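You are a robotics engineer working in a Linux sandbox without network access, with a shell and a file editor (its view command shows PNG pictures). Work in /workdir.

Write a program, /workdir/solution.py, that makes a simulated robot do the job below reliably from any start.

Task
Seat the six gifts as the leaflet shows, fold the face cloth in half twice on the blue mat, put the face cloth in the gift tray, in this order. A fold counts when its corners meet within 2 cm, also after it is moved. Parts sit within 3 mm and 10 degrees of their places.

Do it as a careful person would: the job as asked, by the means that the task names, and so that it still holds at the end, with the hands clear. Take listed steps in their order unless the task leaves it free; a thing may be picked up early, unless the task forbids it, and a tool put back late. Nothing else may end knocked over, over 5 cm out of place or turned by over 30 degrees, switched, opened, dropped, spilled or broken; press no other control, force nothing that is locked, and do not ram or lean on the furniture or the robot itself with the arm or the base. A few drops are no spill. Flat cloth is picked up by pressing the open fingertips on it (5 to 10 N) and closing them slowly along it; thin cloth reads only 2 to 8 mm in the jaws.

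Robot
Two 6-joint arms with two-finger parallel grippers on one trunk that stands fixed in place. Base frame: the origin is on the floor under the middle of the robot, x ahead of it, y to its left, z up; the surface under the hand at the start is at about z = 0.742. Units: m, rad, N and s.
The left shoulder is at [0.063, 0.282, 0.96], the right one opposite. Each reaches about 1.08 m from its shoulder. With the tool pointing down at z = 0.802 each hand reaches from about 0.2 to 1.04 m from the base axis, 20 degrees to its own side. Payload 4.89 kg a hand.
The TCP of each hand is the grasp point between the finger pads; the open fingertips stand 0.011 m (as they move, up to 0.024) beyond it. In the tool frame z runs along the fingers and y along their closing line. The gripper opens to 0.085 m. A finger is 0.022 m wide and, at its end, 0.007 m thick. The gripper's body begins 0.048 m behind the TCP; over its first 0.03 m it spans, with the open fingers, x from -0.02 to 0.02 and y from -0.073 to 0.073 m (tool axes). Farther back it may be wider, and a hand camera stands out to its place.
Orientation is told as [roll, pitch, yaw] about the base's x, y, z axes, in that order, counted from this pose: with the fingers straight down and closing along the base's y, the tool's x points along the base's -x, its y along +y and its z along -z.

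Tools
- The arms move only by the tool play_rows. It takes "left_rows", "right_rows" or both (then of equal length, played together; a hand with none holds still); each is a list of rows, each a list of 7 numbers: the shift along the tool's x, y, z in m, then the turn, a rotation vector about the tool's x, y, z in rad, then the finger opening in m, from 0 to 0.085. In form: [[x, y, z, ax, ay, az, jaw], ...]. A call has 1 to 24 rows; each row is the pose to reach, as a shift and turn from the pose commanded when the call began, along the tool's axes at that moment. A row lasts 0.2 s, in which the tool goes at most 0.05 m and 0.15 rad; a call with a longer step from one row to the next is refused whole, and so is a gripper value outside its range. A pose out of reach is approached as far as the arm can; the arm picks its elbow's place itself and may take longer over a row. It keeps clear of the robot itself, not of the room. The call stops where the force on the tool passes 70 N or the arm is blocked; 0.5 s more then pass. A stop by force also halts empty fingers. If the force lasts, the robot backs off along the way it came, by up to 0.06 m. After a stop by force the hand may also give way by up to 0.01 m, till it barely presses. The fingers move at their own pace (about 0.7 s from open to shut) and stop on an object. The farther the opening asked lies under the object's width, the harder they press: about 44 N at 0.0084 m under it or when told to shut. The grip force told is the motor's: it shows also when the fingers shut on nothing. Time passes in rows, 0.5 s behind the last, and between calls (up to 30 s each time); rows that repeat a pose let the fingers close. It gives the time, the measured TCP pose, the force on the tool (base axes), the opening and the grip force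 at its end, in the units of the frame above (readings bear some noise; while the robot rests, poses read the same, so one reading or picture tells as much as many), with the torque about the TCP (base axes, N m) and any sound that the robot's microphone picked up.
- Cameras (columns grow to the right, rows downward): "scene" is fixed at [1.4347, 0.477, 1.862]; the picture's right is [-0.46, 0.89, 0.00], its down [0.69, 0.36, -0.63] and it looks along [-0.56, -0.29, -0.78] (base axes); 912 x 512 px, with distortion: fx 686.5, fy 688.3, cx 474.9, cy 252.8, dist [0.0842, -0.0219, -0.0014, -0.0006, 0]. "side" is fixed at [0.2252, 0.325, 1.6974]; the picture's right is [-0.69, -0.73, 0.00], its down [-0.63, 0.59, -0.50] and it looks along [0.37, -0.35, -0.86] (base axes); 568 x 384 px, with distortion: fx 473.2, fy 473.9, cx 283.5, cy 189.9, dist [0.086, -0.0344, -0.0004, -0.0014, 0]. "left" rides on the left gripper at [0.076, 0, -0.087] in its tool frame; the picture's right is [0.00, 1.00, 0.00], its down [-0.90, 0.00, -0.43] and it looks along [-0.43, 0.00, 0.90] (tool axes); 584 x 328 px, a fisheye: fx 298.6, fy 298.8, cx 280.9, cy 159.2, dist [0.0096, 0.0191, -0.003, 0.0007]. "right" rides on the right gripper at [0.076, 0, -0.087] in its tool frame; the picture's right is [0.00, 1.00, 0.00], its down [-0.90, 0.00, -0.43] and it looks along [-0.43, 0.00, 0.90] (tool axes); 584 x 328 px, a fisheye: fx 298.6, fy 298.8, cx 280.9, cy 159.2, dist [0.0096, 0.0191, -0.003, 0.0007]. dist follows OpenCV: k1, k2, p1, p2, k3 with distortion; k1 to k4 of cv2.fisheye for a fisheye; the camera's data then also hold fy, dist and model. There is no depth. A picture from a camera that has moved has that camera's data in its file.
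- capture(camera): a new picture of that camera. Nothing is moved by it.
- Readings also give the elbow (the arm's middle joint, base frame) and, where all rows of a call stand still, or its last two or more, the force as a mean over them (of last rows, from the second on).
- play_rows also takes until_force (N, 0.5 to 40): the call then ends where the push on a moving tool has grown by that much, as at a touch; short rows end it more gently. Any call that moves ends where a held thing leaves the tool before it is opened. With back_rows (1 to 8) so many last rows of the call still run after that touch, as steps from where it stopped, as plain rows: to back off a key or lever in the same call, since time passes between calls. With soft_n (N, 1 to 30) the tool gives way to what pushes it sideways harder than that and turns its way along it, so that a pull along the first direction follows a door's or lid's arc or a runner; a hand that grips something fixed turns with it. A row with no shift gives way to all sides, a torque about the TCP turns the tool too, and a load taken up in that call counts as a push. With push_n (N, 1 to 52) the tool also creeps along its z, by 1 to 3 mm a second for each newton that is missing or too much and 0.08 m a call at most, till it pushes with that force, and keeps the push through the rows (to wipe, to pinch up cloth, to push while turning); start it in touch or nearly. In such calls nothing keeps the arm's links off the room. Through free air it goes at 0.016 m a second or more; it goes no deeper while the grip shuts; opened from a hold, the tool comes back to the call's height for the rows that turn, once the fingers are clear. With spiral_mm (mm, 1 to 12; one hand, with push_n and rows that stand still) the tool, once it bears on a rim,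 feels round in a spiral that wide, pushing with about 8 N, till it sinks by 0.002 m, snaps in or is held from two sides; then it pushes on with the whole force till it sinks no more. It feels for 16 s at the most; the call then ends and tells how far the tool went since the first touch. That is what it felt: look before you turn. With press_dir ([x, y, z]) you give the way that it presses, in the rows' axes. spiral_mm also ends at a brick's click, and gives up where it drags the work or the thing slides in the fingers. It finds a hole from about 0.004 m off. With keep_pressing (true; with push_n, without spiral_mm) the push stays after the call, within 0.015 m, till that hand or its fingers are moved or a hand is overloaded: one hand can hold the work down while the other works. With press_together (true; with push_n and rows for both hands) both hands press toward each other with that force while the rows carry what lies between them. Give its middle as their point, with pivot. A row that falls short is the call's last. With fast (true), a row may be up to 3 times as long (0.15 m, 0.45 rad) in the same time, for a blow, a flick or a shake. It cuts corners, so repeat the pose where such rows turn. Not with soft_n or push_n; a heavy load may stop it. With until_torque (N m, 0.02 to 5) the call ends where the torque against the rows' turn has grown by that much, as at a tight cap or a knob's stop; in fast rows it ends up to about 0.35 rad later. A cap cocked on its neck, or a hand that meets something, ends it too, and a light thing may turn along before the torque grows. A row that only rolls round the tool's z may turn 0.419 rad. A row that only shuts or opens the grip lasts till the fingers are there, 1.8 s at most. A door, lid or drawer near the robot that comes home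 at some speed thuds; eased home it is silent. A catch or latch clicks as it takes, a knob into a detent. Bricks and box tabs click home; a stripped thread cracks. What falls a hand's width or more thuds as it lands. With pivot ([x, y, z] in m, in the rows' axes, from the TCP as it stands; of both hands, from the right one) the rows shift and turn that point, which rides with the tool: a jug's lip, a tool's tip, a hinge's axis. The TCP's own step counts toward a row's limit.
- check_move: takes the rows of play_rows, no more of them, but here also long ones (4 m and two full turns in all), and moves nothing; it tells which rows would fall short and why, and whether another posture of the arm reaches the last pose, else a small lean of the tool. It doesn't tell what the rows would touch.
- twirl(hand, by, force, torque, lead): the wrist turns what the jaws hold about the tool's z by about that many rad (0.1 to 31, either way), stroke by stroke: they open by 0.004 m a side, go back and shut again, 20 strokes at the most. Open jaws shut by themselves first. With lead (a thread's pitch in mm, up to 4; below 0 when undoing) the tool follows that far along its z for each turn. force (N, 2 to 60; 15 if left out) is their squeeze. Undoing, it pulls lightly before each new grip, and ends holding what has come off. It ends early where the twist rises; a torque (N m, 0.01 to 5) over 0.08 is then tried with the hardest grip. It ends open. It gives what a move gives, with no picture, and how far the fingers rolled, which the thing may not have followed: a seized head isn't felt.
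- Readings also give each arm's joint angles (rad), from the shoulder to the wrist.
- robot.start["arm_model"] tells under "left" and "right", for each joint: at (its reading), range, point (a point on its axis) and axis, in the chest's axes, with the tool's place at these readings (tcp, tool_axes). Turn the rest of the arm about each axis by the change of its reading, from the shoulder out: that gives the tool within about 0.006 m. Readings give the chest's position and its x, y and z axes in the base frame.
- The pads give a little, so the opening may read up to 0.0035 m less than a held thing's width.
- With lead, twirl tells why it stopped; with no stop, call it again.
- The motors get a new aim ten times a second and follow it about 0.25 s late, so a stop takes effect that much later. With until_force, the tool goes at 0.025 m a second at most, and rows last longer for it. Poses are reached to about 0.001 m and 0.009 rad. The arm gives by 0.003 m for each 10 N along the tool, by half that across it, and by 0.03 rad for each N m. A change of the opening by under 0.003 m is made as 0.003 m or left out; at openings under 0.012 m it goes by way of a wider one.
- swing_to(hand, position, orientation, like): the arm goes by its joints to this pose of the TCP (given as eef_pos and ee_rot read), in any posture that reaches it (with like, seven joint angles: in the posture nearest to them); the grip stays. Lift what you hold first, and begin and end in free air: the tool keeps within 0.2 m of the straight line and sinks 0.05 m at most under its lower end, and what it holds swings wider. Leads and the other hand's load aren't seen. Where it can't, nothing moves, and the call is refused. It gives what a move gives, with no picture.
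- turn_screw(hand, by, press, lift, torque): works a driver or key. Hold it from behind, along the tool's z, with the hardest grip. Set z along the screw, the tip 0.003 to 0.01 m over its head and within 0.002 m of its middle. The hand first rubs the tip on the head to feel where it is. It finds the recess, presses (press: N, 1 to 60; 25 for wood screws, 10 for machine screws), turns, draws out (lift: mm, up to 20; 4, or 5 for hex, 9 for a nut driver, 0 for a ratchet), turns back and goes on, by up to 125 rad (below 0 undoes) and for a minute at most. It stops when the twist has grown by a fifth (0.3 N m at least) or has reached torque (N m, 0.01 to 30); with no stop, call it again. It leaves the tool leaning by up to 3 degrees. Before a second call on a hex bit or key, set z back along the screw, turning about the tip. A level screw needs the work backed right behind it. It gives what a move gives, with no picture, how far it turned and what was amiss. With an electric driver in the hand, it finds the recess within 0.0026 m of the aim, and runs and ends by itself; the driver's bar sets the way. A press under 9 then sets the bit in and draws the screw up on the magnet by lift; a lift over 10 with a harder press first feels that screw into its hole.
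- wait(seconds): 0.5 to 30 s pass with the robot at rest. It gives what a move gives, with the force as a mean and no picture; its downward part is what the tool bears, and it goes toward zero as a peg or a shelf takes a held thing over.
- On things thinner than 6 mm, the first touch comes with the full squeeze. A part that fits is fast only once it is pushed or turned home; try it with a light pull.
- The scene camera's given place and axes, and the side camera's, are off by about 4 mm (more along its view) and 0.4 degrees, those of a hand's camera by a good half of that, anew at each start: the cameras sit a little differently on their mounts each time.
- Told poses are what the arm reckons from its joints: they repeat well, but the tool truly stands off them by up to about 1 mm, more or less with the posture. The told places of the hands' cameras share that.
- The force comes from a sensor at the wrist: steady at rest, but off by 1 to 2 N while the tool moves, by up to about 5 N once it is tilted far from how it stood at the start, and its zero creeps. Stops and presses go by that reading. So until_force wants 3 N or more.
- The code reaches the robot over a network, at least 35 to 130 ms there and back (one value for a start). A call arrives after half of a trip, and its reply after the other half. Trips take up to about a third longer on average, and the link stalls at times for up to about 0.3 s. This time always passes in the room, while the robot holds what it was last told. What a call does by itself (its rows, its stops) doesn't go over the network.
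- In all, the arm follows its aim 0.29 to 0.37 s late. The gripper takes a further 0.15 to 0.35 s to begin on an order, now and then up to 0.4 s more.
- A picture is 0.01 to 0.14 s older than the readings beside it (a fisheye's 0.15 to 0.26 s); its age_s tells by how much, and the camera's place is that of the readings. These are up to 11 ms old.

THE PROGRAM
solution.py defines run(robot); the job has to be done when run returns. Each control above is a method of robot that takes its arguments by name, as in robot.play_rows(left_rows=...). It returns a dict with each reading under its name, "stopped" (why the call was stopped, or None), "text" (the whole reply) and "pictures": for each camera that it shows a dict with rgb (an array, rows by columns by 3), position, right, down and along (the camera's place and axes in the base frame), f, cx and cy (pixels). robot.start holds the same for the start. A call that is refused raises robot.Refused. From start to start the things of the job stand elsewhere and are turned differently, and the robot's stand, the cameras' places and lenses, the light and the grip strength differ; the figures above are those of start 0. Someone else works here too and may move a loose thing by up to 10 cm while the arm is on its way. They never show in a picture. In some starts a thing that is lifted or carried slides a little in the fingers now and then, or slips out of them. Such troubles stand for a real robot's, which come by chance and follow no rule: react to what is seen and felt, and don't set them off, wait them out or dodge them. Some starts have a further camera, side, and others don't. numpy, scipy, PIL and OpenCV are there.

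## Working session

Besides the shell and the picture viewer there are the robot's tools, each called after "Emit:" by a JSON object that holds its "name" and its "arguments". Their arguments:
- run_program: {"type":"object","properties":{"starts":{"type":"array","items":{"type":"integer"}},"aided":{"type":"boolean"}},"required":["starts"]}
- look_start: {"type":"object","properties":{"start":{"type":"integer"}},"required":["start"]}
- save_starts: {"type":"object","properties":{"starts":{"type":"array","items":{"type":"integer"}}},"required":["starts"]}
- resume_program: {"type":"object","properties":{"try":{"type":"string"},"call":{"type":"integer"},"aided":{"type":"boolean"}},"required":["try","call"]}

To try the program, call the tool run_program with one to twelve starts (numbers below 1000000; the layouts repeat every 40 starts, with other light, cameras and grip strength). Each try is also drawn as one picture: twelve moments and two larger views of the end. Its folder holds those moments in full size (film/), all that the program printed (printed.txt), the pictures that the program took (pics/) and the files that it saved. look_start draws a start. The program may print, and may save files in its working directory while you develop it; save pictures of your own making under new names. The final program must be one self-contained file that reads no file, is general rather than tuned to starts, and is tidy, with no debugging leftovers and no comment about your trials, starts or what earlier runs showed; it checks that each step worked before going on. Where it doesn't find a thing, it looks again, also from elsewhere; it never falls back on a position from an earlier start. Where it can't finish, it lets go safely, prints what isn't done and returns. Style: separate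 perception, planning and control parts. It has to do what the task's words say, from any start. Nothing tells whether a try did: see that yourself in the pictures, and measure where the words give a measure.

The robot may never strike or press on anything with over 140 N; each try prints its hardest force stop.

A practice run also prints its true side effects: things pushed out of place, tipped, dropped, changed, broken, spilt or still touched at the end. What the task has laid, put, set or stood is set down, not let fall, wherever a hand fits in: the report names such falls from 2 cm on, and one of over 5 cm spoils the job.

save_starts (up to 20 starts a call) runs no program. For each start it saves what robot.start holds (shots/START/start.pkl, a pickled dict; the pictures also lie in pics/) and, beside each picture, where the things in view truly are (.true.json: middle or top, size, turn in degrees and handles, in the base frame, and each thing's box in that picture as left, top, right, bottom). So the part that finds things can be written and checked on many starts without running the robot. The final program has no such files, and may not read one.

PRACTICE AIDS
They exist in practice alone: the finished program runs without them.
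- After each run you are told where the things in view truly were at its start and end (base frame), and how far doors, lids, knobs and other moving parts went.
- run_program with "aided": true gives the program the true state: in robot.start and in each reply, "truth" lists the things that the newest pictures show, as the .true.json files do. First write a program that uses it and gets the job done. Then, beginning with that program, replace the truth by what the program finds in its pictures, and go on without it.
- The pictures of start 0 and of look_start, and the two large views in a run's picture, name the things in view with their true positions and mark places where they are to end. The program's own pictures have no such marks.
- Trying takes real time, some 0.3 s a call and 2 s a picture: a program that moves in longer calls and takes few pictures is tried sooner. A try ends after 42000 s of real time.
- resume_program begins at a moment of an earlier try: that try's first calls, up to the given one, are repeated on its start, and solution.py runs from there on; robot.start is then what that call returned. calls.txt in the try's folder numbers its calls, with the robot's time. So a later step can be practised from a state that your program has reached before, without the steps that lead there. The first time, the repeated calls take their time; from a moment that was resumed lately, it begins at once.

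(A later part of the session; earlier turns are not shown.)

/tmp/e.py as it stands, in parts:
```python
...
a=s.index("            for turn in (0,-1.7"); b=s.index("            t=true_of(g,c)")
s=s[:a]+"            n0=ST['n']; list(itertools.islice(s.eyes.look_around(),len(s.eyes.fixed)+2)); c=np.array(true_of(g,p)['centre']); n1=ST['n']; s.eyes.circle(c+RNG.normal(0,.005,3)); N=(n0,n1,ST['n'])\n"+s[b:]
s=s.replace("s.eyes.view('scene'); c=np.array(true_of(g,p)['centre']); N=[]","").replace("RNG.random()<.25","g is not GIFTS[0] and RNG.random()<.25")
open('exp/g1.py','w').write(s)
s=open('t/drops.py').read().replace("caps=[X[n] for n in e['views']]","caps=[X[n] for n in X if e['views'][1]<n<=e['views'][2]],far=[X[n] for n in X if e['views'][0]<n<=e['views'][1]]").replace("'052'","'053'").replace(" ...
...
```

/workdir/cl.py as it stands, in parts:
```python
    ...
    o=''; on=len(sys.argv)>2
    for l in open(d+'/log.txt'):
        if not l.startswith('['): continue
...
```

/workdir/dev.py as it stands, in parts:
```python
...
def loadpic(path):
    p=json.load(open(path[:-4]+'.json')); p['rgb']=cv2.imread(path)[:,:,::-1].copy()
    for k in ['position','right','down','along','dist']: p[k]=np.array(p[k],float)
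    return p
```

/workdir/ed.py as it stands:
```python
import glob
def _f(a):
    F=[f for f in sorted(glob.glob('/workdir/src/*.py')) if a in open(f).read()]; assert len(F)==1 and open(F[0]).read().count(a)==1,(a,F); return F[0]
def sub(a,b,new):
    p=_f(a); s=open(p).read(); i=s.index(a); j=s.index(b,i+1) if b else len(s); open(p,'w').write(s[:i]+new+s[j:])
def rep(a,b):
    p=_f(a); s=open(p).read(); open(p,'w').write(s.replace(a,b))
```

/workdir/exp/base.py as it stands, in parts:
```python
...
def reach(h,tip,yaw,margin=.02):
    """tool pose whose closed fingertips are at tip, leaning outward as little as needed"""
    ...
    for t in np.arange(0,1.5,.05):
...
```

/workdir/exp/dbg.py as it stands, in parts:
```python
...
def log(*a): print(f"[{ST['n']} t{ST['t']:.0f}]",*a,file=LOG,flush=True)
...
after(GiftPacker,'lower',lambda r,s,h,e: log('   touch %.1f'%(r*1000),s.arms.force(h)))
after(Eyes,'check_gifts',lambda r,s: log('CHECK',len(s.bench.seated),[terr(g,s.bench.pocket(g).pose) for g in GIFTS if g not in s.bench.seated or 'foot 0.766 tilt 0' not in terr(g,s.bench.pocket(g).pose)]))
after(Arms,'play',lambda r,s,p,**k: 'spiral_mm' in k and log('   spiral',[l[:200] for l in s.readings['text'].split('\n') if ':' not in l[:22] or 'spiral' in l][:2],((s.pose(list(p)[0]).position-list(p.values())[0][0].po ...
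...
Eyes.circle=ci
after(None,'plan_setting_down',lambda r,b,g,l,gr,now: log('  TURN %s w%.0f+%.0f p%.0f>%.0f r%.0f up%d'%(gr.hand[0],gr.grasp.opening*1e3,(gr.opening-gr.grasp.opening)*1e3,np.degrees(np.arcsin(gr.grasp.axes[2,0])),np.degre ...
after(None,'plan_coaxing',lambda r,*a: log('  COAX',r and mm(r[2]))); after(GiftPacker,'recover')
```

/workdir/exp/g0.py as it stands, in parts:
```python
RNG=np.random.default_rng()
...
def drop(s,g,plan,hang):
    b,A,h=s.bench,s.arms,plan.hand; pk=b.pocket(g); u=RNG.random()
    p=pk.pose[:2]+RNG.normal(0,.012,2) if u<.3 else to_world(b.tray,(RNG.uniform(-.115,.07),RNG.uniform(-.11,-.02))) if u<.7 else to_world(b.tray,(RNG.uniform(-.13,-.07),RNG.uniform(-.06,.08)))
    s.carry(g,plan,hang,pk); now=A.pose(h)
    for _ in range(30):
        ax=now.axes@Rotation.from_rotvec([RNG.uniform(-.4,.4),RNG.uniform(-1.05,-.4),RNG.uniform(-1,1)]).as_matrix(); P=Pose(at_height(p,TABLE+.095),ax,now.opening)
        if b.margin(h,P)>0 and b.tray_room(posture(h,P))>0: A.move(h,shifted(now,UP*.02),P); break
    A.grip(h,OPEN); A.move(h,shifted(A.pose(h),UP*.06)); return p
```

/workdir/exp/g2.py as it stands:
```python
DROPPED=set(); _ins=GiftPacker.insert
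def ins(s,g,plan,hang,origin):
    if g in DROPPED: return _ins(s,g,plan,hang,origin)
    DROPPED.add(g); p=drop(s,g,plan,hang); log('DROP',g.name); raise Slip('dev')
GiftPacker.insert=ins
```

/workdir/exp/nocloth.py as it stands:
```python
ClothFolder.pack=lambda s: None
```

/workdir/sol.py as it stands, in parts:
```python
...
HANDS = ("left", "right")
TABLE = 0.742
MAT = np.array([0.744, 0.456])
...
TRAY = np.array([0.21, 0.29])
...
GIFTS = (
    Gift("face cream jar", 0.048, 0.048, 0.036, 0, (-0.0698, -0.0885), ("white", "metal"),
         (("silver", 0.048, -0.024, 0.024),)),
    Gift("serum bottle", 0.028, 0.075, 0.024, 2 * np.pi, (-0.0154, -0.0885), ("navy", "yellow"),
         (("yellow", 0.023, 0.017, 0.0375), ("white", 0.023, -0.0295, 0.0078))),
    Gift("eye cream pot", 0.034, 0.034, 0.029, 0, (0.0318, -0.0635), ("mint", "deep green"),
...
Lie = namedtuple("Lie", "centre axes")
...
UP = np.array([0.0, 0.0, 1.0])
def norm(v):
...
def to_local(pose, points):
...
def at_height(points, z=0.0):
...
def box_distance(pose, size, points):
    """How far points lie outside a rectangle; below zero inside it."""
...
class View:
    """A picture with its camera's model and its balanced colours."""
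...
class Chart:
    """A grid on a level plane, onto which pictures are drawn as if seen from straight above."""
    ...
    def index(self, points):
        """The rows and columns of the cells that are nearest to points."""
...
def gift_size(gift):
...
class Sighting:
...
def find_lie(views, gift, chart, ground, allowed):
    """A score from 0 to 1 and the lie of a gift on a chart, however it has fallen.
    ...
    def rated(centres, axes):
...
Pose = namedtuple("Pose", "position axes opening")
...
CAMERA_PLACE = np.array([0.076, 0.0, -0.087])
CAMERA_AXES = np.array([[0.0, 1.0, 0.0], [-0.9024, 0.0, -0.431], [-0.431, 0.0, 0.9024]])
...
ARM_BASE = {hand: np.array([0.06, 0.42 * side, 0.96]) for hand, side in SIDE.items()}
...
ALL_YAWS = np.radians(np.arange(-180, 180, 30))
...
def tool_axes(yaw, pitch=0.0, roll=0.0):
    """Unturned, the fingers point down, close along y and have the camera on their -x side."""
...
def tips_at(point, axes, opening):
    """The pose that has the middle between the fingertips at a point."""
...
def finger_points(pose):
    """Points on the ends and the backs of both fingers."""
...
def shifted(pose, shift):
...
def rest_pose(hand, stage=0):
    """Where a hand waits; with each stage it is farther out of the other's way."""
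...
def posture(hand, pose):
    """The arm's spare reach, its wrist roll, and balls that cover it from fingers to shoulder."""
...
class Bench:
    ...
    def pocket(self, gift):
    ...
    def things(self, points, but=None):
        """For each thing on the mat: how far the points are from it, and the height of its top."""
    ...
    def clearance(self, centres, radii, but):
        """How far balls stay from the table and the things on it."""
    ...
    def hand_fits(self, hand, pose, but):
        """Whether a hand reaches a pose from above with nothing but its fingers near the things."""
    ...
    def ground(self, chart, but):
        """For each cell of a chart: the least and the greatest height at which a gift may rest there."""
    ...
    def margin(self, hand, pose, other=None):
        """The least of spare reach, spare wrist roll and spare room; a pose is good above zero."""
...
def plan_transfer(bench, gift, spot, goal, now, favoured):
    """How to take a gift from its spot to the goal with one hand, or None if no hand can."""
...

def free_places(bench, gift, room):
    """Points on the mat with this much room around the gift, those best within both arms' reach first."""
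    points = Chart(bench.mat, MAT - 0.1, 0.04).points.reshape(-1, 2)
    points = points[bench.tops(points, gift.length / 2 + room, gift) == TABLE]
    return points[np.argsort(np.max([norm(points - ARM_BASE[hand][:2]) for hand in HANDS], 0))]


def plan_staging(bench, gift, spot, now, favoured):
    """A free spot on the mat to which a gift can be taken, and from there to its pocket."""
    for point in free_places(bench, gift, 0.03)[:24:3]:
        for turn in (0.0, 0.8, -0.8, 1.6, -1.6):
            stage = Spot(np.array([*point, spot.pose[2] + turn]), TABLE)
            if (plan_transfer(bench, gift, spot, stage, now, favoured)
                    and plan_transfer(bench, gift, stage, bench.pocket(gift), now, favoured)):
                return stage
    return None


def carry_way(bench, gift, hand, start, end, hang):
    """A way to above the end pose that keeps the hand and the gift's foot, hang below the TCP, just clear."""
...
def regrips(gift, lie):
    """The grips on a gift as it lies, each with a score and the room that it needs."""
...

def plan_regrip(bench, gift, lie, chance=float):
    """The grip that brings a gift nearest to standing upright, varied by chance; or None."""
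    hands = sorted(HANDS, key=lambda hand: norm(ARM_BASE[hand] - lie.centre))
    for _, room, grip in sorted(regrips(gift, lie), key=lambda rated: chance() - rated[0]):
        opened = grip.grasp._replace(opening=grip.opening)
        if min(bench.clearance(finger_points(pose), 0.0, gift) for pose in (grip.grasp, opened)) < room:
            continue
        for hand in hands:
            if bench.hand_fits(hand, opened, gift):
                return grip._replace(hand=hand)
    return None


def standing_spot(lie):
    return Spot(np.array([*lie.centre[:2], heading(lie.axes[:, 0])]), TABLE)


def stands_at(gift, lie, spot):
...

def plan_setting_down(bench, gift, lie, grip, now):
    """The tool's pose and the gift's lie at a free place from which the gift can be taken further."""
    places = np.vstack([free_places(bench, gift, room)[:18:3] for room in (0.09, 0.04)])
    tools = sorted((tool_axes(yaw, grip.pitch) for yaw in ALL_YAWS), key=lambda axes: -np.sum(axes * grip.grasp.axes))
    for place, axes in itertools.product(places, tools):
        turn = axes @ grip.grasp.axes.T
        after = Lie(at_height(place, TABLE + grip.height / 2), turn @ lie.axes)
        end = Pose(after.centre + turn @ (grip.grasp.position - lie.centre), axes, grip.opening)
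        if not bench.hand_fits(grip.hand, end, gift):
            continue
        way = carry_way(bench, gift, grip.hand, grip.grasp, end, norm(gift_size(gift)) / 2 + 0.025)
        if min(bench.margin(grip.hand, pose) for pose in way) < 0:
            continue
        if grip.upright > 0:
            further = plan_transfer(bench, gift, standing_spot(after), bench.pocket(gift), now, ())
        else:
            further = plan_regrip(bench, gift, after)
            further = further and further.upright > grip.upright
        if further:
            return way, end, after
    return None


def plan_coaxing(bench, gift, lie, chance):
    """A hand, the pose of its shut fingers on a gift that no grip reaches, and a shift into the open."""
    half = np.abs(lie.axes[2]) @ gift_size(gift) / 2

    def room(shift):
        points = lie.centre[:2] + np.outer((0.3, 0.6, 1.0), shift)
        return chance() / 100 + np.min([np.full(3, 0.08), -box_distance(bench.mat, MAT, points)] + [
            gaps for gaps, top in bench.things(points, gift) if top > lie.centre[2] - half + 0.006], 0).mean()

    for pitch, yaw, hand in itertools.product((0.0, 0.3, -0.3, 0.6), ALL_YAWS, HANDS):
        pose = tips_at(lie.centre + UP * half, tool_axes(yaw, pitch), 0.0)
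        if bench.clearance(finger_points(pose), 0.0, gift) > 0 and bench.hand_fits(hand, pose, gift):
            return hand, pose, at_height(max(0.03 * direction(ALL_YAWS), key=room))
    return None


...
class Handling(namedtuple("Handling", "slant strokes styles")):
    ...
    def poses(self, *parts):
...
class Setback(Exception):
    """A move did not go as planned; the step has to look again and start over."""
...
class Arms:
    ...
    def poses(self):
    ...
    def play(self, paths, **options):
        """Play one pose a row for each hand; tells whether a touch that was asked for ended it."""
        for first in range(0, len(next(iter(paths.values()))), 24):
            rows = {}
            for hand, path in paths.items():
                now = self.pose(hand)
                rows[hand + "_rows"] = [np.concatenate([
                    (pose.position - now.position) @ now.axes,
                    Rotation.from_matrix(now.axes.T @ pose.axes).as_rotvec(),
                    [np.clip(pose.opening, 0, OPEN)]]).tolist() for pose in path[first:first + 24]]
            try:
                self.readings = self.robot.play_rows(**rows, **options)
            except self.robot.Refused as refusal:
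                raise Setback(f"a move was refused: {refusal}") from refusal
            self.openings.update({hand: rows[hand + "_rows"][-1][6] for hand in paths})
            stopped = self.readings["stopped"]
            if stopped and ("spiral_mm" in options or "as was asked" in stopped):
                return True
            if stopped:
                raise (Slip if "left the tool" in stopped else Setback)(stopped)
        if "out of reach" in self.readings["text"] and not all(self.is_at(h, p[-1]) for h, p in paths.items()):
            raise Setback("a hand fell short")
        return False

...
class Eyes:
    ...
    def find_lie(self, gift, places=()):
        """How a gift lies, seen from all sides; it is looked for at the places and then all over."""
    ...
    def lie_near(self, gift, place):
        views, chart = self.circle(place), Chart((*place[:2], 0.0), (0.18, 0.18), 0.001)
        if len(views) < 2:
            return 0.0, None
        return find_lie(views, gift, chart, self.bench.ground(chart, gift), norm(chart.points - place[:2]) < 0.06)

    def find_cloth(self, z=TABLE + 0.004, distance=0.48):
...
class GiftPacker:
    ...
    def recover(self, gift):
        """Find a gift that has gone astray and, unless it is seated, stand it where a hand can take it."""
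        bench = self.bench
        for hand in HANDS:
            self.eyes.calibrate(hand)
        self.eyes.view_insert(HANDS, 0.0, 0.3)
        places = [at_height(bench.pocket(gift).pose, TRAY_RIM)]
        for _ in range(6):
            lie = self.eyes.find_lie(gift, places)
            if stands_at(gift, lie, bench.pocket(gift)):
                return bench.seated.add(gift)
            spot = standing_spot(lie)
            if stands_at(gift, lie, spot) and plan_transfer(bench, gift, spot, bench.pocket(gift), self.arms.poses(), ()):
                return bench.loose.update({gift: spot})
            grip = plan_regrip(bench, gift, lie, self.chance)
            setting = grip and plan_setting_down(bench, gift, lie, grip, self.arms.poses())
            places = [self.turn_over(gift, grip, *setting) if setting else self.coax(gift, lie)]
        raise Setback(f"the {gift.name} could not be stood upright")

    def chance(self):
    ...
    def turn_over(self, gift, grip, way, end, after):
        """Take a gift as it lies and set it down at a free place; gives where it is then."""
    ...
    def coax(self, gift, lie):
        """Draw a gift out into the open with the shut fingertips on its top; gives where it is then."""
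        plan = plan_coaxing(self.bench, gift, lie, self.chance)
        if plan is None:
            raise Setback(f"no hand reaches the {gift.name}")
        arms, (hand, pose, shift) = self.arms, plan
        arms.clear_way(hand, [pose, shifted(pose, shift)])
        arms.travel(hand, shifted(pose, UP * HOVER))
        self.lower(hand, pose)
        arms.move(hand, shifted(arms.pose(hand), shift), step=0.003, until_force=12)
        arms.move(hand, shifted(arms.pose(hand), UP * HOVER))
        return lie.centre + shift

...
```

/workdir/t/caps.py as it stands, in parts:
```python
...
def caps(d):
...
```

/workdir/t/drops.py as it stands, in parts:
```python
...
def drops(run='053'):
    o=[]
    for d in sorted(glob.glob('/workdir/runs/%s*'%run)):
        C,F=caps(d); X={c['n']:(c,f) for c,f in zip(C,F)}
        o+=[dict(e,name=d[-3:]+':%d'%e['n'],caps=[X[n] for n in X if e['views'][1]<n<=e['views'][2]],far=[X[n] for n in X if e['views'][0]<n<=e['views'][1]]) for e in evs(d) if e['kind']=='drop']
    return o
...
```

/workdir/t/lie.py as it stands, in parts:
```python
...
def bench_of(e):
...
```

Emit:
{"name": "run_program", "arguments": {"starts": [361,362,363,364,366,385], "aided": true}}

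```text
start 361: the program ran to its end; ended at 1146 s after 450 calls; force stops 0; side effects: none; picture: runs/055_start361/film.png
truly, at the start (base frame, m): gift tray middle [0.368, 0.004, 0.759], turned -171.0 degrees; face cream jar middle [0.558, -0.081, 0.76], turned 60.0 degrees; serum bottle middle [0.708, 0.085, 0.754], turned 97.0 degrees; eye cream pot middle [0.593, 0.104, 0.756], turned -176.0 degrees; lip balm pot middle [0.745, -0.14, 0.756], turned -174.0 degrees; guest soap middle [0.607, 0.002, 0.754], turned 160.0 degrees; guest soap middle [0.516, 0.036, 0.754], turned 63.0 degrees; face cloth middle [0.885, 0.034, 0.765], its own corners [[0.942, 0.079, 0.745], [0.849, -0.002, 0.748], [0.792, -0.042, 0.745], [0.95, 0.006, 0.762]], 24% lying open; blue mat top [0.619, 0.003, 0.742], turned -173.0 degrees; gift tray top [0.376, -0.048, 0.746], turned -171.0 degrees; gift leaflet middle [0.573, -0.351, 0.873], turned -173.0 degrees; boxed perfume middle [0.846, -0.563, 0.925], turned 104.0 degrees; boxed perfume middle [0.919, -0.553, 0.925], turned 101.0 degrees; boxed perfume middle [0.854, -0.636, 0.925], turned 101.0 degrees
truly, at the end (base frame, m): gift tray middle [0.365, 0.003, 0.759], turned -171.0 degrees; face cream jar middle [0.419, 0.101, 0.784], turned 163.0 degrees; serum bottle middle [0.424, 0.004, 0.758], turned -111.0 degrees; eye cream pot middle [0.593, 0.104, 0.756], turned -176.0 degrees; lip balm pot middle [0.745, -0.14, 0.756], turned -174.0 degrees; guest soap middle [0.607, 0.002, 0.754], turned 160.0 degrees; guest soap middle [0.516, 0.036, 0.754], turned 63.0 degrees; face cloth middle [0.885, 0.034, 0.765], its own corners [[0.942, 0.079, 0.745], [0.849, -0.002, 0.748], [0.792, -0.042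, 0.745], [0.95, 0.006, 0.762]], 24% lying open; blue mat top [0.619, 0.003, 0.742], turned -173.0 degrees; gift tray top [0.373, -0.049, 0.746], turned -171.0 degrees; gift leaflet middle [0.573, -0.351, 0.873], turned -173.0 degrees
Not done: the serum bottle is not seated (the serum bottle is not where it was)

start 362: the program ran to its end; ended at 1106 s after 458 calls; force stops 0; side effects: none; picture: runs/055_start362/film.png
truly, at the start (base frame, m): gift tray middle [0.445, -0.188, 0.759], turned 165.0 degrees; face cream jar middle [0.595, -0.355, 0.76], turned -42.0 degrees; serum bottle middle [0.625, -0.269, 0.754], turned -98.0 degrees; eye cream pot middle [0.739, -0.052, 0.756], turned 3.0 degrees; lip balm pot middle [0.679, -0.405, 0.756], turned 57.0 degrees; guest soap middle [0.678, -0.209, 0.754], turned 23.0 degrees; guest soap middle [0.721, -0.329, 0.754], turned 123.0 degrees; face cloth middle [0.925, -0.289, 0.767], its own corners [[1.0, -0.268, 0.745], [0.88, -0.298, 0.748], [0.806, -0.303, 0.745], [0.953, -0.346, 0.745]], 23% lying open; blue mat top [0.659, -0.224, 0.742], turned 167.0 degrees; gift tray top [0.431, -0.239, 0.746], turned 165.0 degrees; gift leaflet middle [0.469, -0.519, 0.873], turned 167.0 degrees
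truly, at the end (base frame, m): gift tray middle [0.445, -0.188, 0.759], turned 166.0 degrees; face cream jar middle [0.534, -0.119, 0.784], turned -17.0 degrees; serum bottle middle [0.482, -0.106, 0.778], turned 166.0 degrees; eye cream pot middle [0.43, -0.119, 0.78], turned -48.0 degrees; lip balm pot middle [0.443, -0.07, 0.78], turned 82.0 degrees; guest soap middle [0.386, -0.108, 0.778], turned -15.0 degrees; guest soap middle [0.398, -0.059, 0.778], turned 166.0 degrees; face cloth middle [0.925, -0.289, 0.767], its own corners [[1.0, -0.268, 0.745], [0.88, -0.298, 0.748], [0.806, -0.303, 0.745], [0.953, -0.346, 0.745]], 23% lying open; blue mat top [0.659, -0.224, 0.742], turned 167.0 degrees; gift tray top [0.432, -0.239, 0.746], turned 166.0 degrees; gift leaflet middle [0.469, -0.519, 0.873], turned 167.0 degrees
truly, parts that move: mailer right inner wall turns from 90 (shut) to 0 (open) degrees: 0 at the start, 0 to 0 on the way, 0 at the end; mailer right wall top turns from 90 (shut) to 0 (open) degrees: 0 at the start, 0 to 0 on the way, 0 at the end; mailer right outer wall turns from 90 (shut) to 0 (open) degrees: -0 at the start, -0 to -0 on the way, -0 at the end

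start 363: the program ran to its end; ended at 1293 s after 542 calls; force stops 0; side effects: none; picture: runs/055_start363/film.png
truly, at the start (base frame, m): gift tray middle [0.447, -0.052, 0.759], turned 166.0 degrees; face cream jar middle [0.71, -0.041, 0.76], turned 74.0 degrees; serum bottle middle [0.599, -0.111, 0.754], turned -8.0 degrees; eye cream pot middle [0.715, 0.038, 0.756], turned 50.0 degrees; lip balm pot middle [0.748, -0.204, 0.756], turned -62.0 degrees; guest soap middle [0.668, -0.119, 0.754], turned -171.0 degrees; guest soap middle [0.809, 0.041, 0.754], turned -91.0 degrees; face cloth middle [0.937, -0.096, 0.768], its own corners [[1.009, -0.062, 0.745], [0.897, -0.119, 0.748], [0.835, -0.141, 0.745], [0.984, -0.139, 0.762]], 23% lying open; blue mat top [0.69, -0.09, 0.742], turned 167.0 degrees; gift tray top [0.434, -0.104, 0.746], turned 166.0 degrees; gift leaflet middle [0.459, -0.395, 0.873], turned 167.0 degrees; boxed perfume middle [0.705, -0.7, 0.925], turned 83.0 degrees; boxed perfume middle [0.777, -0.715, 0.925], turned 81.0 degrees; boxed perfume middle [0.687, -0.77, 0.925], turned 81.0 degrees; boxed perfume middle [0.756, -0.787, 0.925], turned 71.0 degrees
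truly, at the end (base frame, m): gift tray middle [0.446, -0.054, 0.759], turned 164.0 degrees; face cream jar middle [0.537, 0.012, 0.784], turned 28.0 degrees; serum bottle middle [0.485, 0.027, 0.778], turned 164.0 degrees; eye cream pot middle [0.432, 0.016, 0.78], turned 104.0 degrees; lip balm pot middle [0.526, -0.056, 0.76], turned -29.0 degrees; guest soap middle [0.668, -0.119, 0.754], turned -171.0 degrees; guest soap middle [0.809, 0.041, 0.754], turned -91.0 degrees; face cloth middle [0.937, -0.096, 0.768], its own corners [[1.009, -0.062, 0.745], [0.897, -0.119, 0.748], [0.835, -0.141, 0.745], [0.984, -0.139, 0.762]], 23% lying open; blue mat top [0.69, -0.09, 0.742], turned 167.0 degrees; gift tray top [0.432, -0.105, 0.746], turned 164.0 degrees; gift leaflet middle [0.459, -0.395, 0.873], turned 167.0 degrees
truly, parts that move: mailer right inner wall turns from 90 (shut) to 0 (open) degrees: 0 at the start, 0 to 0 on the way, 0 at the end; mailer right wall top turns from 90 (shut) to 0 (open) degrees: 0 at the start, 0 to 0 on the way, 0 at the end
Not done: the lip balm pot is not seated (the lip balm pot is not where it was)

start 364: the program ran to its end; ended at 1856 s after 743 calls; force stops 0; side effects: none; picture: runs/055_start364/film.png
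truly, at the start (base frame, m): gift tray middle [0.476, 0.057, 0.759], turned 174.0 degrees; face cream jar middle [0.707, 0.147, 0.76], turned 21.0 degrees; serum bottle middle [0.618, -0.075, 0.754], turned -33.0 degrees; eye cream pot middle [0.651, -0.215, 0.756], turned 37.0 degrees; lip balm pot middle [0.75, -0.098, 0.756], turned -149.0 degrees; guest soap middle [0.706, 0.011, 0.754], turned 146.0 degrees; guest soap middle [0.787, 0.07, 0.754], turned -45.0 degrees; face cloth middle [0.932, -0.08, 0.767], its own corners [[0.998, -0.037, 0.745], [0.89, -0.101, 0.747], [0.835, -0.127, 0.745], [0.978, -0.135, 0.745]], 23% lying open; blue mat top [0.71, -0.028, 0.742], turned 173.0 degrees; gift tray top [0.47, 0.004, 0.746], turned 174.0 degrees; gift leaflet middle [0.633, -0.36, 0.873], turned 175.0 degrees
truly, at the end (base frame, m): gift tray middle [0.471, 0.052, 0.759], turned 169.0 degrees; face cream jar middle [0.556, 0.126, 0.784], turned 11.0 degrees; serum bottle middle [0.503, 0.136, 0.778], turned 169.0 degrees; eye cream pot middle [0.452, 0.12, 0.78], turned -59.0 degrees; lip balm pot middle [0.462, 0.17, 0.78], turned -164.0 degrees; guest soap middle [0.407, 0.129, 0.778], turned -11.0 degrees; guest soap middle [0.417, 0.177, 0.778], turned 169.0 degrees; face cloth middle [0.932, -0.08, 0.767], its own corners [[0.998, -0.037, 0.745], [0.89, -0.101, 0.747], [0.835, -0.127, 0.745], [0.978, -0.135, 0.745]], 23% lying open; blue mat top [0.71, -0.028, 0.742], turned 173.0 degrees; gift tray top [0.461, 0.0, 0.746], turned 169.0 degrees; gift leaflet middle [0.633, -0.36, 0.873], turned 175.0 degrees

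start 366: the program ran to its end; ended at 1734 s after 610 calls; force stops 0; side effects: none; picture: runs/055_start366/film.png
truly, at the start (base frame, m): gift tray middle [0.409, 0.045, 0.759], turned 179.0 degrees; face cream jar middle [0.517, -0.207, 0.76], turned -168.0 degrees; serum bottle middle [0.708, 0.077, 0.754], turned 67.0 degrees; eye cream pot middle [0.706, -0.158, 0.756], turned -94.0 degrees; lip balm pot middle [0.673, -0.03, 0.756], turned 79.0 degrees; guest soap middle [0.558, -0.079, 0.754], turned 83.0 degrees; guest soap middle [0.581, 0.122, 0.754], turned 143.0 degrees; face cloth middle [0.896, -0.019, 0.77], its own corners [[0.972, -0.011, 0.745], [0.851, -0.031, 0.746], [0.773, -0.022, 0.745], [0.938, -0.064, 0.771]], 23% lying open; blue mat top [0.648, -0.041, 0.742], turned 175.0 degrees; gift tray top [0.408, -0.007, 0.746], turned 179.0 degrees; gift leaflet middle [0.535, -0.368, 0.873], turned 174.0 degrees; boxed perfume middle [0.745, -0.642, 0.925], turned 91.0 degrees
truly, at the end (base frame, m): gift tray middle [0.409, 0.045, 0.759], turned 179.0 degrees; face cream jar middle [0.373, 0.025, 0.764], turned -141.0 degrees; serum bottle middle [0.708, 0.077, 0.754], turned 67.0 degrees; eye cream pot middle [0.706, -0.158, 0.756], turned -94.0 degrees; lip balm pot middle [0.673, -0.03, 0.756], turned 79.0 degrees; guest soap middle [0.558, -0.079, 0.754], turned 83.0 degrees; guest soap middle [0.581, 0.122, 0.754], turned 143.0 degrees; face cloth middle [0.896, -0.019, 0.77], its own corners [[0.972, -0.011, 0.745], [0.851, -0.031, 0.746], [0.773, -0.022, 0.745], [0.938, -0.064, 0.771]], 23% lying open; blue mat top [0.648, -0.041, 0.742], turned 175.0 degrees; gift tray top [0.408, -0.008, 0.746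], turned 179.0 degrees; gift leaflet middle [0.535, -0.368, 0.873], turned 174.0 degrees; boxed perfume middle [0.745, -0.642, 0.925], turned 91.0 degrees; boxed perfume middle [0.818, -0.648, 0.925], turned 89.0 degrees
Not done: the face cream jar is not seated (no hand reaches the face cream jar)

start 385: the program ran to its end; ended at 1273 s after 501 calls; force stops 0; side effects: none; picture: runs/055_start385/film.png
truly, at the start (base frame, m): gift tray middle [0.544, -0.135, 0.759], turned -10.0 degrees; face cream jar middle [0.722, -0.134, 0.76], turned -15.0 degrees; serum bottle middle [0.87, -0.116, 0.754], turned 129.0 degrees; eye cream pot middle [0.806, -0.263, 0.756], turned 47.0 degrees; lip balm pot middle [0.739, 0.004, 0.756], turned 23.0 degrees; guest soap middle [0.876, -0.381, 0.754], turned 38.0 degrees; guest soap middle [0.707, -0.363, 0.754], turned -161.0 degrees; face cloth middle [1.012, -0.177, 0.769], its own corners [[1.08, -0.141, 0.745], [0.971, -0.2, 0.748], [0.911, -0.217, 0.745], [1.057, -0.225, 0.745]], 21% lying open; blue mat top [0.783, -0.187, 0.742], turned 174.0 degrees; gift tray top [0.553, -0.083, 0.746], turned -10.0 degrees; gift leaflet middle [0.651, -0.512, 0.873], turned 171.0 degrees
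truly, at the end (base frame, m): gift tray middle [0.544, -0.135, 0.759], turned -10.0 degrees; face cream jar middle [0.461, -0.21, 0.784], turned -90.0 degrees; serum bottle middle [0.508, -0.067, 0.758], turned 58.0 degrees; eye cream pot middle [0.806, -0.263, 0.756], turned 47.0 degrees; lip balm pot middle [0.739, 0.004, 0.756], turned 23.0 degrees; guest soap middle [0.876, -0.381, 0.754], turned 38.0 degrees; guest soap middle [0.707, -0.363, 0.754], turned -161.0 degrees; face cloth middle [1.012, -0.177, 0.769], its own corners [[1.08, -0.141, 0.745], [0.971, -0.2, 0.748], [0.911, -0.217, 0.745], [1.057, -0.225, 0.745]], 21% lying open; blue mat top [0.783, -0.187, 0.742], turned 174.0 degrees; gift tray top [0.553, -0.083, 0.746], turned -10.0 degrees
truly, parts that move: mailer right inner wall turns from 90 (shut) to 0 (open) degrees: 0 at the start, 0 to 0 on the way, 0 at the end; mailer right wall top turns from 90 (shut) to 0 (open) degrees: 0 at the start, 0 to 0 on the way, 0 at the end; mailer right lid wing turns from 90 (shut) to 0 (open) degrees: 0 at the start, 0 to 0 on the way, 0 at the end
Not done: the serum bottle is not seated (the serum bottle is not where it was)
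```

```bash
cd /workdir && cat > gl.py <<'E'
"""compact gift log: python gl.py RUN [maxlines]"""
import sys,glob,re
for d in sorted(glob.glob('runs/%s*'%sys.argv[1])):
    o=''; k=0
    for l in open(d+'/log.txt'):
        if not l.startswith('['): continue
        n=l[1:].split()[0]; t=re.sub(r'\s+',' ',l[l.index(']')+1:]).strip().replace('[ ','[')
        if t.startswith('cloth'): break
        if t.startswith('DROP'): o+='\n  '+t[5:10]; k=0; continue
        if k>int((sys.argv+[14])[2]): continue
        if t.startswith('LIE'): o+=' |%s'%n+t[9:].replace(' at ','').replace('tilt ','t').replace(' / ','/').replace('err ','e')
        elif t.startswith(('TURN','COAX','CHECK')): o+=' '+t
        elif t.startswith('seated'): o+=' OK' if 'foot 0.766 tilt 0' in t else ' '+t
        elif t.startswith('spiral'): o+=' spiral'
        elif '!!' in t: o+=' <%s %s>'%(n,'slip' if 'left the tool' in t else t.split('!!')[1].strip()[-60:])
        else: continue
        k+=1
    print(d[-3:]+':',o)
E
python gl.py 055
```

```text
361: 
  face  <19 dev> |380.75[-98 -110] 52 t0/2 e1 |470.81[-98 -110] 52 t0/2 e1 TURN l w48+20 p-15>-15 r0 up1 |670.91[-216 199] 18 t0/0 e1 spiral OK
  serum <97 dev> |111 0.23[-45 -38] 87 t61/0 e86 |133 0.59[-59 8] 16 t0/0 e1 <137 the serum bottle is not where it was> |150 0.24[-44 -38] 91 t40/0 e89 |170 0.59[-59 8] 15 t0/0 e1 <174 the serum bottle is not where it was> |188 0.20[-36 -32] 83 t52/0 e81 |210 0.58[-59 9] 16 t0/0 e1 <214 the serum bottle is not where it was> |227 0.21[-41 -35] 81 t50/0 e79 |247 0.58[-59 8] 16 t0/0 e1 <251 the serum bottle is not where it was> |265 0.23[-44 -39] 88 t43/0 e87 |287 0.60[-59 8] 16 t0/0 e1
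362: 
  face  <19 dev> |390.29[-13 -108] 55 t174/0 e16 |610.81[3 -110] 51 t0/0 e1 TURN r w48+20 p-15>-15 r0 up1 |830.92[-366 -149] 18 t0/0 e1 OK
  serum <110 dev> |123 0.11[-37 -128] 46 t61/180 e152 |145 0.75[-155 -37] 11 t180/180 e1 TURN r w28+20 p-30>60 r0 up0 |165 0.73[-326 -147] 38 t90/90 e1 TURN r w28+20 p-30>60 r0 up1 |185 0.73[-404 -192] 12 t0/0 e1 spiral OK
  eye c <216 dev> |229 0.74[16 -45] 48 t0/0 e0 TURN r w34+20 p0>0 r0 up1 |248 0.84[-210 -177] 15 t0/0 e1 OK <271 slip> |285 0.25[32 -64] 42 t18/90 e218 |306 0.87[-140 66] 14 t90/90 e1 TURN l w28+20 p-30>60 r0 up1 |326 0.80[-211 -174] 15 t0/0 e1 spiral OK <349 slip> |363 0.20[24 -64] 42 t11/0 e242 |384 0.91[-215 -37] 13 t0/0 e1
363: 
  face  <21 dev> |400.69[-69 -89] 41 t0/0 e1 OK
  serum <53 dev> |65 0.68[-2 -55] 45 t0/0 e1 |74 0.69[-2 -56] 45 t0/0 e1 TURN l w28+20 p15>15 r0 up1 |95 0.77[-295 -63] 11 t0/0 e1 spiral OK
  eye c <122 dev> |134 0.11[11 -22] 17 t90/2 e111 |156 0.73[-90 -53] 50 t0/2 e1 TURN r w34+20 p-15>-15 r-0 up1 |177 0.87[-459 83] 15 t0/0 e2 spiral OK
  lip b <204 dev> |218 0.14[-12 -74] 44 t130/0 e89 |239 0.64[-78 -20] 19 t0/0 e1 <241 the lip balm pot is not where it was> |255 0.16[-12 -84] 44 t128/0 e96 |276 0.64[-78 -20] 18 t0/0 e0 <278 the lip balm pot is not where it was> |292 0.16[-12 -96] 44 t127/0 e104 |313 0.64[-77 -20] 18 t0/0 e0 <315 the lip balm pot is not where it was> |329 0.26[32 -64] 42 t15/0 e121 |350 0.64[-78 -20] 18 t0/0 e0 <352 the lip balm pot is not where it was> |366 0.12[3 -73] 40 t90/0 e99 |387 0.64[-78 -21] 19 t0/0 e1
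364:  <15 slip> |360.69[-69 -89] 41 t0/0 e1 OK
  serum <48 dev> |61 0.10[-31 -129] 45 t0/90 e163 |82 0.73[-144 -14] 13 t90/90 e1 TURN r w75+10 p-30>60 r0 up1 NO STAGE COAX [26 15 0] |96 0.74[-144 -14] 14 t90/90 e1 |105 0.74[-144 -14] 14 t90/90 e1 TURN r w75+10 p-30>60 r0 up1 NO STAGE COAX [26 15 0] |119 0.75[-144 -14] 14 t90/90 e1 |128 0.73[-144 -15] 14 t90/90 e1 TURN r w75+10 p-30>60 r0 up1 NO STAGE COAX [26 15 0] |142 0.75[-144 -14] 14 t90/90 e1 |151 0.74[-144 -14] 13 t90/90 e1
  eye c <332 dev> |344 0.20[33 -10] 44 t115/90 e43 |365 0.84[28 26] 21 t90/90 e1 TURN l w34+20 p-30>60 r0 up1 |388 0.87[-204 220] 15 t0/0 e1 OK <412 slip> |426 0.25[32 -63] 41 t13/0 e317 |448 0.85[-247 87] 15 t0/0 e1 spiral OK <467 the honey soap is not where it was> |480 0.18[24 -64] 42 t13/0 e329 |503 0.92[-296 11] 13 t0/0 e2
  honey <514 dev> |526 0.18[24 -64] 42 t11/90 e195 |546 0.85[-66 108] 19 t90/90 e1 TURN r w25+20 p-15>-15 r0 up0 |566 0.92[-215 85] 15 t90/90 e1 TURN r w40+20 p-30>60 r0 up1 |585 0.93[-216 87] 12 t0/0 e1 spiral OK
  sea s <613 dev> |625 0.29[78 -64] 36 t0/0 e1 |645 0.87[-168 47] 12 t180/40 e85 TURN l w30+20 p-30>60 r0 up0 <652 slip> |665 0.29[78 -65] 36 t0/0 e0 |685 0.87[-171 48] 13 t180/180 e1 TURN l w30+20 p-30>60 r-0 up0 |704 0.87[-218 76] 19 t90/90 e1 TURN l w30+20 p-30>60 r-0 up1 |723 0.85[-217 77] 13 t0/0 e1 spiral OK CHECK 6 []
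366: 
  face  <21 dev> |410.25[-106 -97] 54 t97/0 e187 |630.43[-258 330] 24 t90/0 e427 |710.42[36 21] 22 t0/0 e0 |810.31[-46 306] 26 t90/0 e296 |890.34[-313 -33] 20 t7/0 e352 COAX None <89 no hand reaches the face cream jar> |1010.25[-107 -98] 56 t105/0 e188 |1210.35[-313 -33] 19 t0/0 e352 |1290.42[-260 331] 24 t90/0 e429 |1380.30[-88 -3] 30 t78/0 e126 |1470.42[36 21] 22 t0/0 e1 <151 the face cream jar is not where it was> |1640.24[-107 -95] 49 t90/0 e185
385: 
  face  <19 dev> |390.34[-124 -114] 37 t90/90 e146 |590.55[-69 21] 28 t90/90 e0 TURN r w48+7 p-26>60 r-30 up1 |800.94[499 -153] 18 t0/0 e1 OK
  serum <107 dev> |121 0.10[-15 -149] 53 t15/0 e215 |141 0.61[-48 61] 16 t0/0 e0 <144 the serum bottle is not where it was> |162 0.09[7 -131] 47 t9/0 e201 |182 0.30[381 -198] 13 t0/0 e500 |192 0.61[-47 60] 15 t0/0 e1 <195 the serum bottle is not where it was> |209 0.12[-49 -131] 72 t87/0 e200 |229 0.61[-48 61] 16 t0/0 e1 <232 the serum bottle is not where it was> |250 0.09[-7 -147] 36 t23/0 e212 |270 0.31[380 -197] 12 t0/0 e500 |280 0.61[-48 61] 15 t0/0 e1 <283 the serum bottle is not where it was>
```

```bash
cd /workdir && python gl.py 055_start364 60 | sed -n 2p | sed 's/|[0-9]* 0\.[0-9]*//g' | cut -c600-; cat > t/d5.py <<'E'
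from lie import *
e=[e for e in drops('055_start364') if e['n']==82][0]; g=GIFTS[1]; b=bench_of(e); lie=Lie(*e['fit']); b.leaflet_sides=(np.sign(to_local(b.mat,[.633,-.36])[1]),)
gr=plan_regrip(b,g,lie); print(gr, posture(gr.hand,gr.grasp)[:2],b.margin(gr.hand,gr.grasp),[len(free_places(b,g,r)) for r in (.09,.04)], free_places(b,g,.04)[:18:3], b.loose.values())
print(plan_setting_down(b,g,lie,gr,{h:rest_pose(h) for h in HANDS})[1:])
E
python t/d5.py
```

```text
0 r-0 up1 <219 a finger met something> [-24 -148] 52 t20/90 e183 [-144 -14] 14 t90/90 e1 TURN r w75+10 p-30>60 r0 up1 NO STAGE COAX [30 0 0] [-144 -15] 14 t90/90 e1 [-144 -15] 14 t90/90 e1 TURN r w75+10 p-30>60 r0 up1 [-209 -99] 12 t0/0 e1 OK
Regrip(hand='right', grasp=Pose(position=array([0.629, 0.053, 0.762]), axes=array([[ 0.813, -0.345, -0.469],
       [-0.299, -0.939,  0.172],
       [-0.5  ,  0.   , -0.866]]), opening=np.float64(0.075)), opening=0.085, pitch=np.float64(1.0471975511965976), height=np.float64(0.024), upright=np.float64(1.0)) (np.float64(0.11127855262770392), np.float64(2.4636229077849703)) 0.03879444686945421 [34, 49] [[ 0.695  0.134]
 [ 0.884  0.03 ]
 [ 0.869 -0.089]
 [ 0.923  0.025]
 [ 0.815 -0.203]
 [ 0.859 -0.169]] dict_values([Spot(pose=array([ 0.652, -0.214,  0.   ]), foot=0.742), Spot(pose=array([ 0.749, -0.097,  0.   ]), foot=0.742), Spot(pose=array([0.706, 0.011, 2.52 ]), foot=0.742), Spot(pose=array([0.788, 0.072, 2.36 ]), foot=0.742)])
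(Pose(position=array([ 0.896, -0.167,  0.761]), axes=array([[ 0.25 , -0.866,  0.433],
       [-0.433, -0.5  , -0.75 ],
       [ 0.866, -0.   , -0.5  ]]), opening=0.085), Lie(centre=array([ 0.899, -0.173,  0.754]), axes=array([[-0.5  , -0.866, -0.   ],
       [ 0.866, -0.5  , -0.   ],
       [-0.   ,  0.   ,  1.   ]])))
```

```bash
cd /workdir && ls runs/054_start345 | head -8; sed -n 90,93p runs/054_start345/calls.txt | cut -c1-200; grep -h -E "would meet|near the other" runs/0[45]*/log.txt | cut -c1-200 | sort | uniq -c | sort -rn | head -20; cat t/caps.py; ls runs/054_start345/pics | sed -n 30,40p
```

```text
calls.txt
caps.pkl
ev.pkl
film
film.png
log.txt
pics
printed.txt
90 208.2 s play_rows
91 208.6 s capture
92 209.9 s play_rows
93 211.0 s play_rows
      1 [92 t210] play !! a hand fell short right(row 2: the arm would meet the other arm; short by 0.026 m and 0.017 rad)
      1 [532 t1310] play !! a hand fell short left (row 2: the arm would meet the other arm; short by 0.006 m and 0.0 rad)
      1 [520 t1284] play !! a hand fell short left (row 1: the arm would meet the other arm; short by 0.004 m and 0.0 rad)
      1 [495 t1271] play !! a hand fell short right(row 19: the arm would meet the other arm; short by 0.014 m and 0.0 rad)
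      1 [267 t657] play !! stopped in row 11 (left hand): the arm was blocked (arm near the other
      1 [267 t657] STOP stopped in row 11 (left hand): the arm was blocked (arm near the other arm); the commanded pose is now the measured one
      1 [153 t309] play !! a hand fell short left (row 3: the arm would meet the other arm; short by 0.015 m and 0.14 rad)
      1 [148 t284] play !! a hand fell short right(row 1: the arm would meet the other arm; short by 0.004 m and 0.0 rad)
      1 [140 t274] play !! a hand fell short right(row 2: the arm would meet the other arm; short by 0.03 m and 0.017 rad)
      1 [132 t263] play !! a hand fell short right(row 2: the arm would meet the other arm; short by 0.021 m and 0.0 rad)
      1 [124 t252] play !! a hand fell short right(row 2: the arm would meet the other arm; short by 0.022 m and 0.0 rad)
      1 [116 t242] play !! a hand fell short right(row 2: the arm would meet the other arm; short by 0.019 m and 0.017 rad)
      1 [108 t231] play !! a hand fell short right(row 2: the arm would meet the other arm; short by 0.027 m and 0.017 rad)
      1 [100 t221] play !! a hand fell short right(row 2: the arm would meet the other arm; short by 0.025 m and 0.017 rad)
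import sys,glob,pickle,os
sys.path.insert(0,'/workdir')
from dev import loadpic,montage
import numpy as np
def caps(d):
    out=[]; f=open(d+'/caps.pkl','rb')
    while True:
        try: out.append(pickle.load(f))
        except EOFError: break
    F=[x for x in sorted(glob.glob(d+'/pics/*.png'),key=lambda x:int(os.path.basename(x).split('_')[0])) if '/000_' not in x]
    return out,F
if __name__=='__main__':
    C,F=caps(sys.argv[1]); print(len(C),len(F))
    for c,f in list(zip(C,F))[int(sys.argv[2]):int(sys.argv[3])]:
        print(c['n'],os.path.basename(f),c['who'][-2],c['tray'],[(t['centre'],t['yaw']) for t in c['truth'] if t['name']=='gift tray' and 'centre' in t])
048_left.png
052_right.json
052_right.png
055_right.json
055_right.png
058_right.json
058_right.png
060_right.json
060_right.png
069_right.json
069_right.png
```

```bash
cd /workdir && cat > t/d6.py <<'E'
from drops import *
C,F=caps('runs/054_start345')
def pose(h,n):
    c,f=[(c,f) for c,f in zip(C,F) if c['n']<=n and c['cam']==h][-1]; v=View(loadpic(f)); tool=v.axes.T@CAMERA_AXES; print(h,c['n'],c['who'][-3:]); return Pose(v.origin-tool@CAMERA_PLACE,tool,.05)
for n in (91,99,147):
  L,R=pose('left',n),pose('right',n); a=posture('left',L)
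  for dz in (0,.03,.057,.085):
    b=posture('right',shifted(R,-UP*dz)); G=norm(a.centres[:,None]-b.centres)-a.radii[:,None]-b.radii; print(L.position,R.position,dz,G.min().round(3),np.unravel_index(G.argmin(),G.shape))
E
python t/d6.py
```

```text
left 89 ['seat', 'insert', 'view']
right 91 ['seat', 'approach', 'view']
[ 0.557 -0.254  0.887] [ 0.881 -0.376  0.864] 0 0.011 (np.int64(9), np.int64(20))
[ 0.557 -0.254  0.887] [ 0.881 -0.376  0.864] 0.03 0.005 (np.int64(9), np.int64(20))
[ 0.557 -0.254  0.887] [ 0.881 -0.376  0.864] 0.057 -0.0 (np.int64(9), np.int64(20))
[ 0.557 -0.254  0.887] [ 0.881 -0.376  0.864] 0.085 -0.007 (np.int64(9), np.int64(20))
left 89 ['seat', 'insert', 'view']
right 99 ['seat', 'approach', 'view']
[ 0.557 -0.254  0.887] [ 0.881 -0.376  0.864] 0 0.011 (np.int64(9), np.int64(20))
[ 0.557 -0.254  0.887] [ 0.881 -0.376  0.864] 0.03 0.005 (np.int64(9), np.int64(20))
[ 0.557 -0.254  0.887] [ 0.881 -0.376  0.864] 0.057 -0.001 (np.int64(9), np.int64(20))
[ 0.557 -0.254  0.887] [ 0.881 -0.376  0.864] 0.085 -0.007 (np.int64(9), np.int64(20))
left 89 ['seat', 'insert', 'view']
right 147 ['seat', 'approach', 'view']
[ 0.557 -0.254  0.887] [ 0.882 -0.376  0.864] 0 0.01 (np.int64(9), np.int64(20))
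[ 0.557 -0.254  0.887] [ 0.882 -0.376  0.864] 0.03 0.005 (np.int64(9), np.int64(20))
[ 0.557 -0.254  0.887] [ 0.882 -0.376  0.864] 0.057 -0.001 (np.int64(9), np.int64(20))
[ 0.557 -0.254  0.887] [ 0.882 -0.376  0.864] 0.085 -0.007 (np.int64(9), np.int64(20))
```

```bash
cd /workdir && python - <<'E'
from ed import *
sub('def free_places(','def plan_staging(','''def free_places(bench, gift):
    """Points on the mat with room for the gift; first the roomiest of those well within both arms' reach."""
    points = Chart(bench.mat, MAT - 0.1, 0.03).points.reshape(-1, 2)
    room = np.min([gaps for gaps, _ in bench.things(points, but=gift)], 0) - gift.length / 2
    stretch = np.max([norm(points - ARM_BASE[hand][:2]) for hand in HANDS], 0)
    order = np.argsort(stretch - 3 * np.minimum(np.minimum(room, -box_distance(bench.mat, MAT, points)), 0.09))
    return points[order[room[order] > 0.022]]


''')
rep('free_places(bench, gift, 0.03)[:24:3]','free_places(bench, gift)[:40:4]')
sub('def plan_regrip(','def standing_spot(','''def possible_regrips(bench, gift, lie, chance=float):
    """The grips that a hand can take; first, varied by chance, those that set the gift most nearly upright."""
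    hands = sorted(HANDS, key=lambda hand: norm(ARM_BASE[hand] - lie.centre))
    given = set()
    for _, room, grip in sorted(regrips(gift, lie), key=lambda rated: chance() - rated[0]):
        opened = grip.grasp._replace(opening=grip.opening)
        if min(bench.clearance(finger_points(pose), 0.0, gift) for pose in (grip.grasp, opened)) < room:
            continue
        for hand in hands:
            if (hand, opened.axes.tobytes()) not in given and bench.hand_fits(hand, opened, gift):
                given.add((hand, opened.axes.tobytes()))
                yield grip._replace(hand=hand)


''')
sub('def plan_setting_down(','def plan_coaxing(','''def ready_to_seat(bench, gift, lie, now):
    """Whether a gift stands upright on the table, where a hand can take it to its pocket."""
    spot = standing_spot(lie)
    return (stands_at(gift, lie, spot) and box_distance(bench.tray, TRAY, lie.centre) > 0
            and plan_transfer(bench, gift, spot, bench.pocket(gift), now, ()) is not None)


# A gift is taken with a grip, carried along a way and lowered to an end pose; then it has the lie after.
Turning = namedtuple("Turning", "grip way end after")


def plan_setting_down(bench, gift, lie, grip, now):
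    """How a gift goes from a grip to a free place from which it can be taken further; or None."""
    tools = sorted((tool_axes(yaw, grip.pitch) for yaw in ALL_YAWS), key=lambda axes: -np.sum(axes * grip.grasp.axes))
    for place, axes in itertools.product(free_places(bench, gift)[:60:2], tools):
        turn = axes @ grip.grasp.axes.T
        after = Lie(at_height(place, TABLE + grip.height / 2), turn @ lie.axes)
        end = Pose(after.centre + turn @ (grip.grasp.position - lie.centre), axes, grip.opening)
        if bench.hand_fits(grip.hand, end, gift):
            way = carry_way(bench, gift, grip.hand, grip.grasp, end, norm(gift_size(gift)) / 2 + 0.02)
            if min(bench.margin(grip.hand, pose) for pose in way) > 0:
                yield Turning(grip, way, end, after)


def plan_turning(bench, gift, lie, now, chance):
    """The next move toward having a gift ready to be seated, or None."""
    for grip in itertools.islice(possible_regrips(bench, gift, lie, chance), 12):
        for plan in itertools.islice(plan_setting_down(bench, gift, lie, grip), 0, 30, 3):
            if grip.upright > 0 and ready_to_seat(bench, gift, plan.after, now):
                return plan
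            if grip.upright < 1 and next(possible_regrips(bench, gift, plan.after), grip).upright > grip.upright:
                return plan
    return None


''')
rep('''def plan_setting_down(bench, gift, lie, grip, now):
    """How a gift goes from a grip to a free place from which it can be taken further; or None."""''','''def turnings(bench, gift, lie, grip):
    """The ways in which a gift can go from a grip to a free place."""''')
rep('plan_setting_down(bench, gift, lie, grip), 0','turnings(bench, gift, lie, grip), 0')
sub('''            spot = standing_spot(lie)
            if stands_at''','''        raise Setback(f"the {gift.name} could not be stood''','''            if ready_to_seat(bench, gift, lie, self.arms.poses()):
                return bench.loose.update({gift: standing_spot(lie)})
            plan = plan_turning(bench, gift, lie, self.arms.poses(), self.chance)
            places = [self.turn_over(gift, *plan) if plan else self.coax(gift, lie)]
''')
rep('step=0.003, until_force=12)','step=0.002, push_n=6)')
rep('''        return find_lie(views, gift, chart, self.bench.ground(chart, gift), norm(chart.points - place[:2]) < 0.06)
''','''        score, lie = find_lie(views, gift, chart, self.bench.ground(chart, gift), norm(chart.points - place[:2]) < 0.06)
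        partly_hidden = box_distance(self.bench.tray, TRAY, lie.centre) < -0.015
        return score + 0.11 * partly_hidden, lie
''')
s=open('/workdir/exp/dbg.py').read(); i=s.index("after(None,'plan_setting_down'"); j=s.index('\n',i)
s=s[:i]+"""def pt(r,*a):
    gr=r and r.grip; r and log('  TURN %s w%.0f+%.0f p%.0f>%.0f r%.0f up%d'%(gr.hand[0],gr.grasp.opening*1e3,(gr.opening-gr.grasp.opening)*1e3,np.degrees(np.arcsin(gr.grasp.axes[2,0])),np.degrees(gr.pitch),np.degrees(np.arcsin(gr.grasp.axes[2,1])),gr.upright))
after(None,'plan_turning',pt)"""+s[j:]
open('/workdir/exp/dbg.py','w').write(s)
open('/workdir/exp/g2.py','a').write('''_pt=plan_turning; COAXED=set()
def plan_turning(b,g,lie,*a):
    if g not in COAXED and lie.centre[2]<TABLE+.03 and RNG.random()<.4: COAXED.add(g); return None
    return _pt(b,g,lie,*a)
''')
s=open('/workdir/exp/g0.py').read()
s=s.replace("RNG.normal(0,.012,2) if u<.3","RNG.normal(0,.012,2) if u<.45").replace("RNG.uniform(-1.05,-.4)","RNG.uniform(-1.1,-.6)").replace("P=Pose(at_height(p,TABLE+.095),ax,now.opening)","P=tips_at(at_height(p,TABLE+.085),ax,now.opening)")
open('/workdir/exp/g0.py','w').write(s)
E
python build.py exp/dbg.py exp/g0.py exp/g2.py exp/nocloth.py; cat > t/d5.py <<'E'
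from lie import *
e=[e for e in drops('055_start364') if e['n']==82][0]; g=GIFTS[1]; b=bench_of(e); lie=Lie(*e['fit']); b.leaflet_sides=(np.sign(to_local(b.mat,[.633,-.36])[1]),); b.cloth=Chart((.93,-.08,0),(.2,.14),.01).points.reshape(-1,2)
t=time.time(); p=plan_turning(b,g,lie,{h:rest_pose(h) for h in HANDS},float); print(p.after.centre,p.grip.upright,time.time()-t)
E
python t/d5.py
```

```text
[0.677 0.156 0.754] 1.0 0.10980844497680664
```

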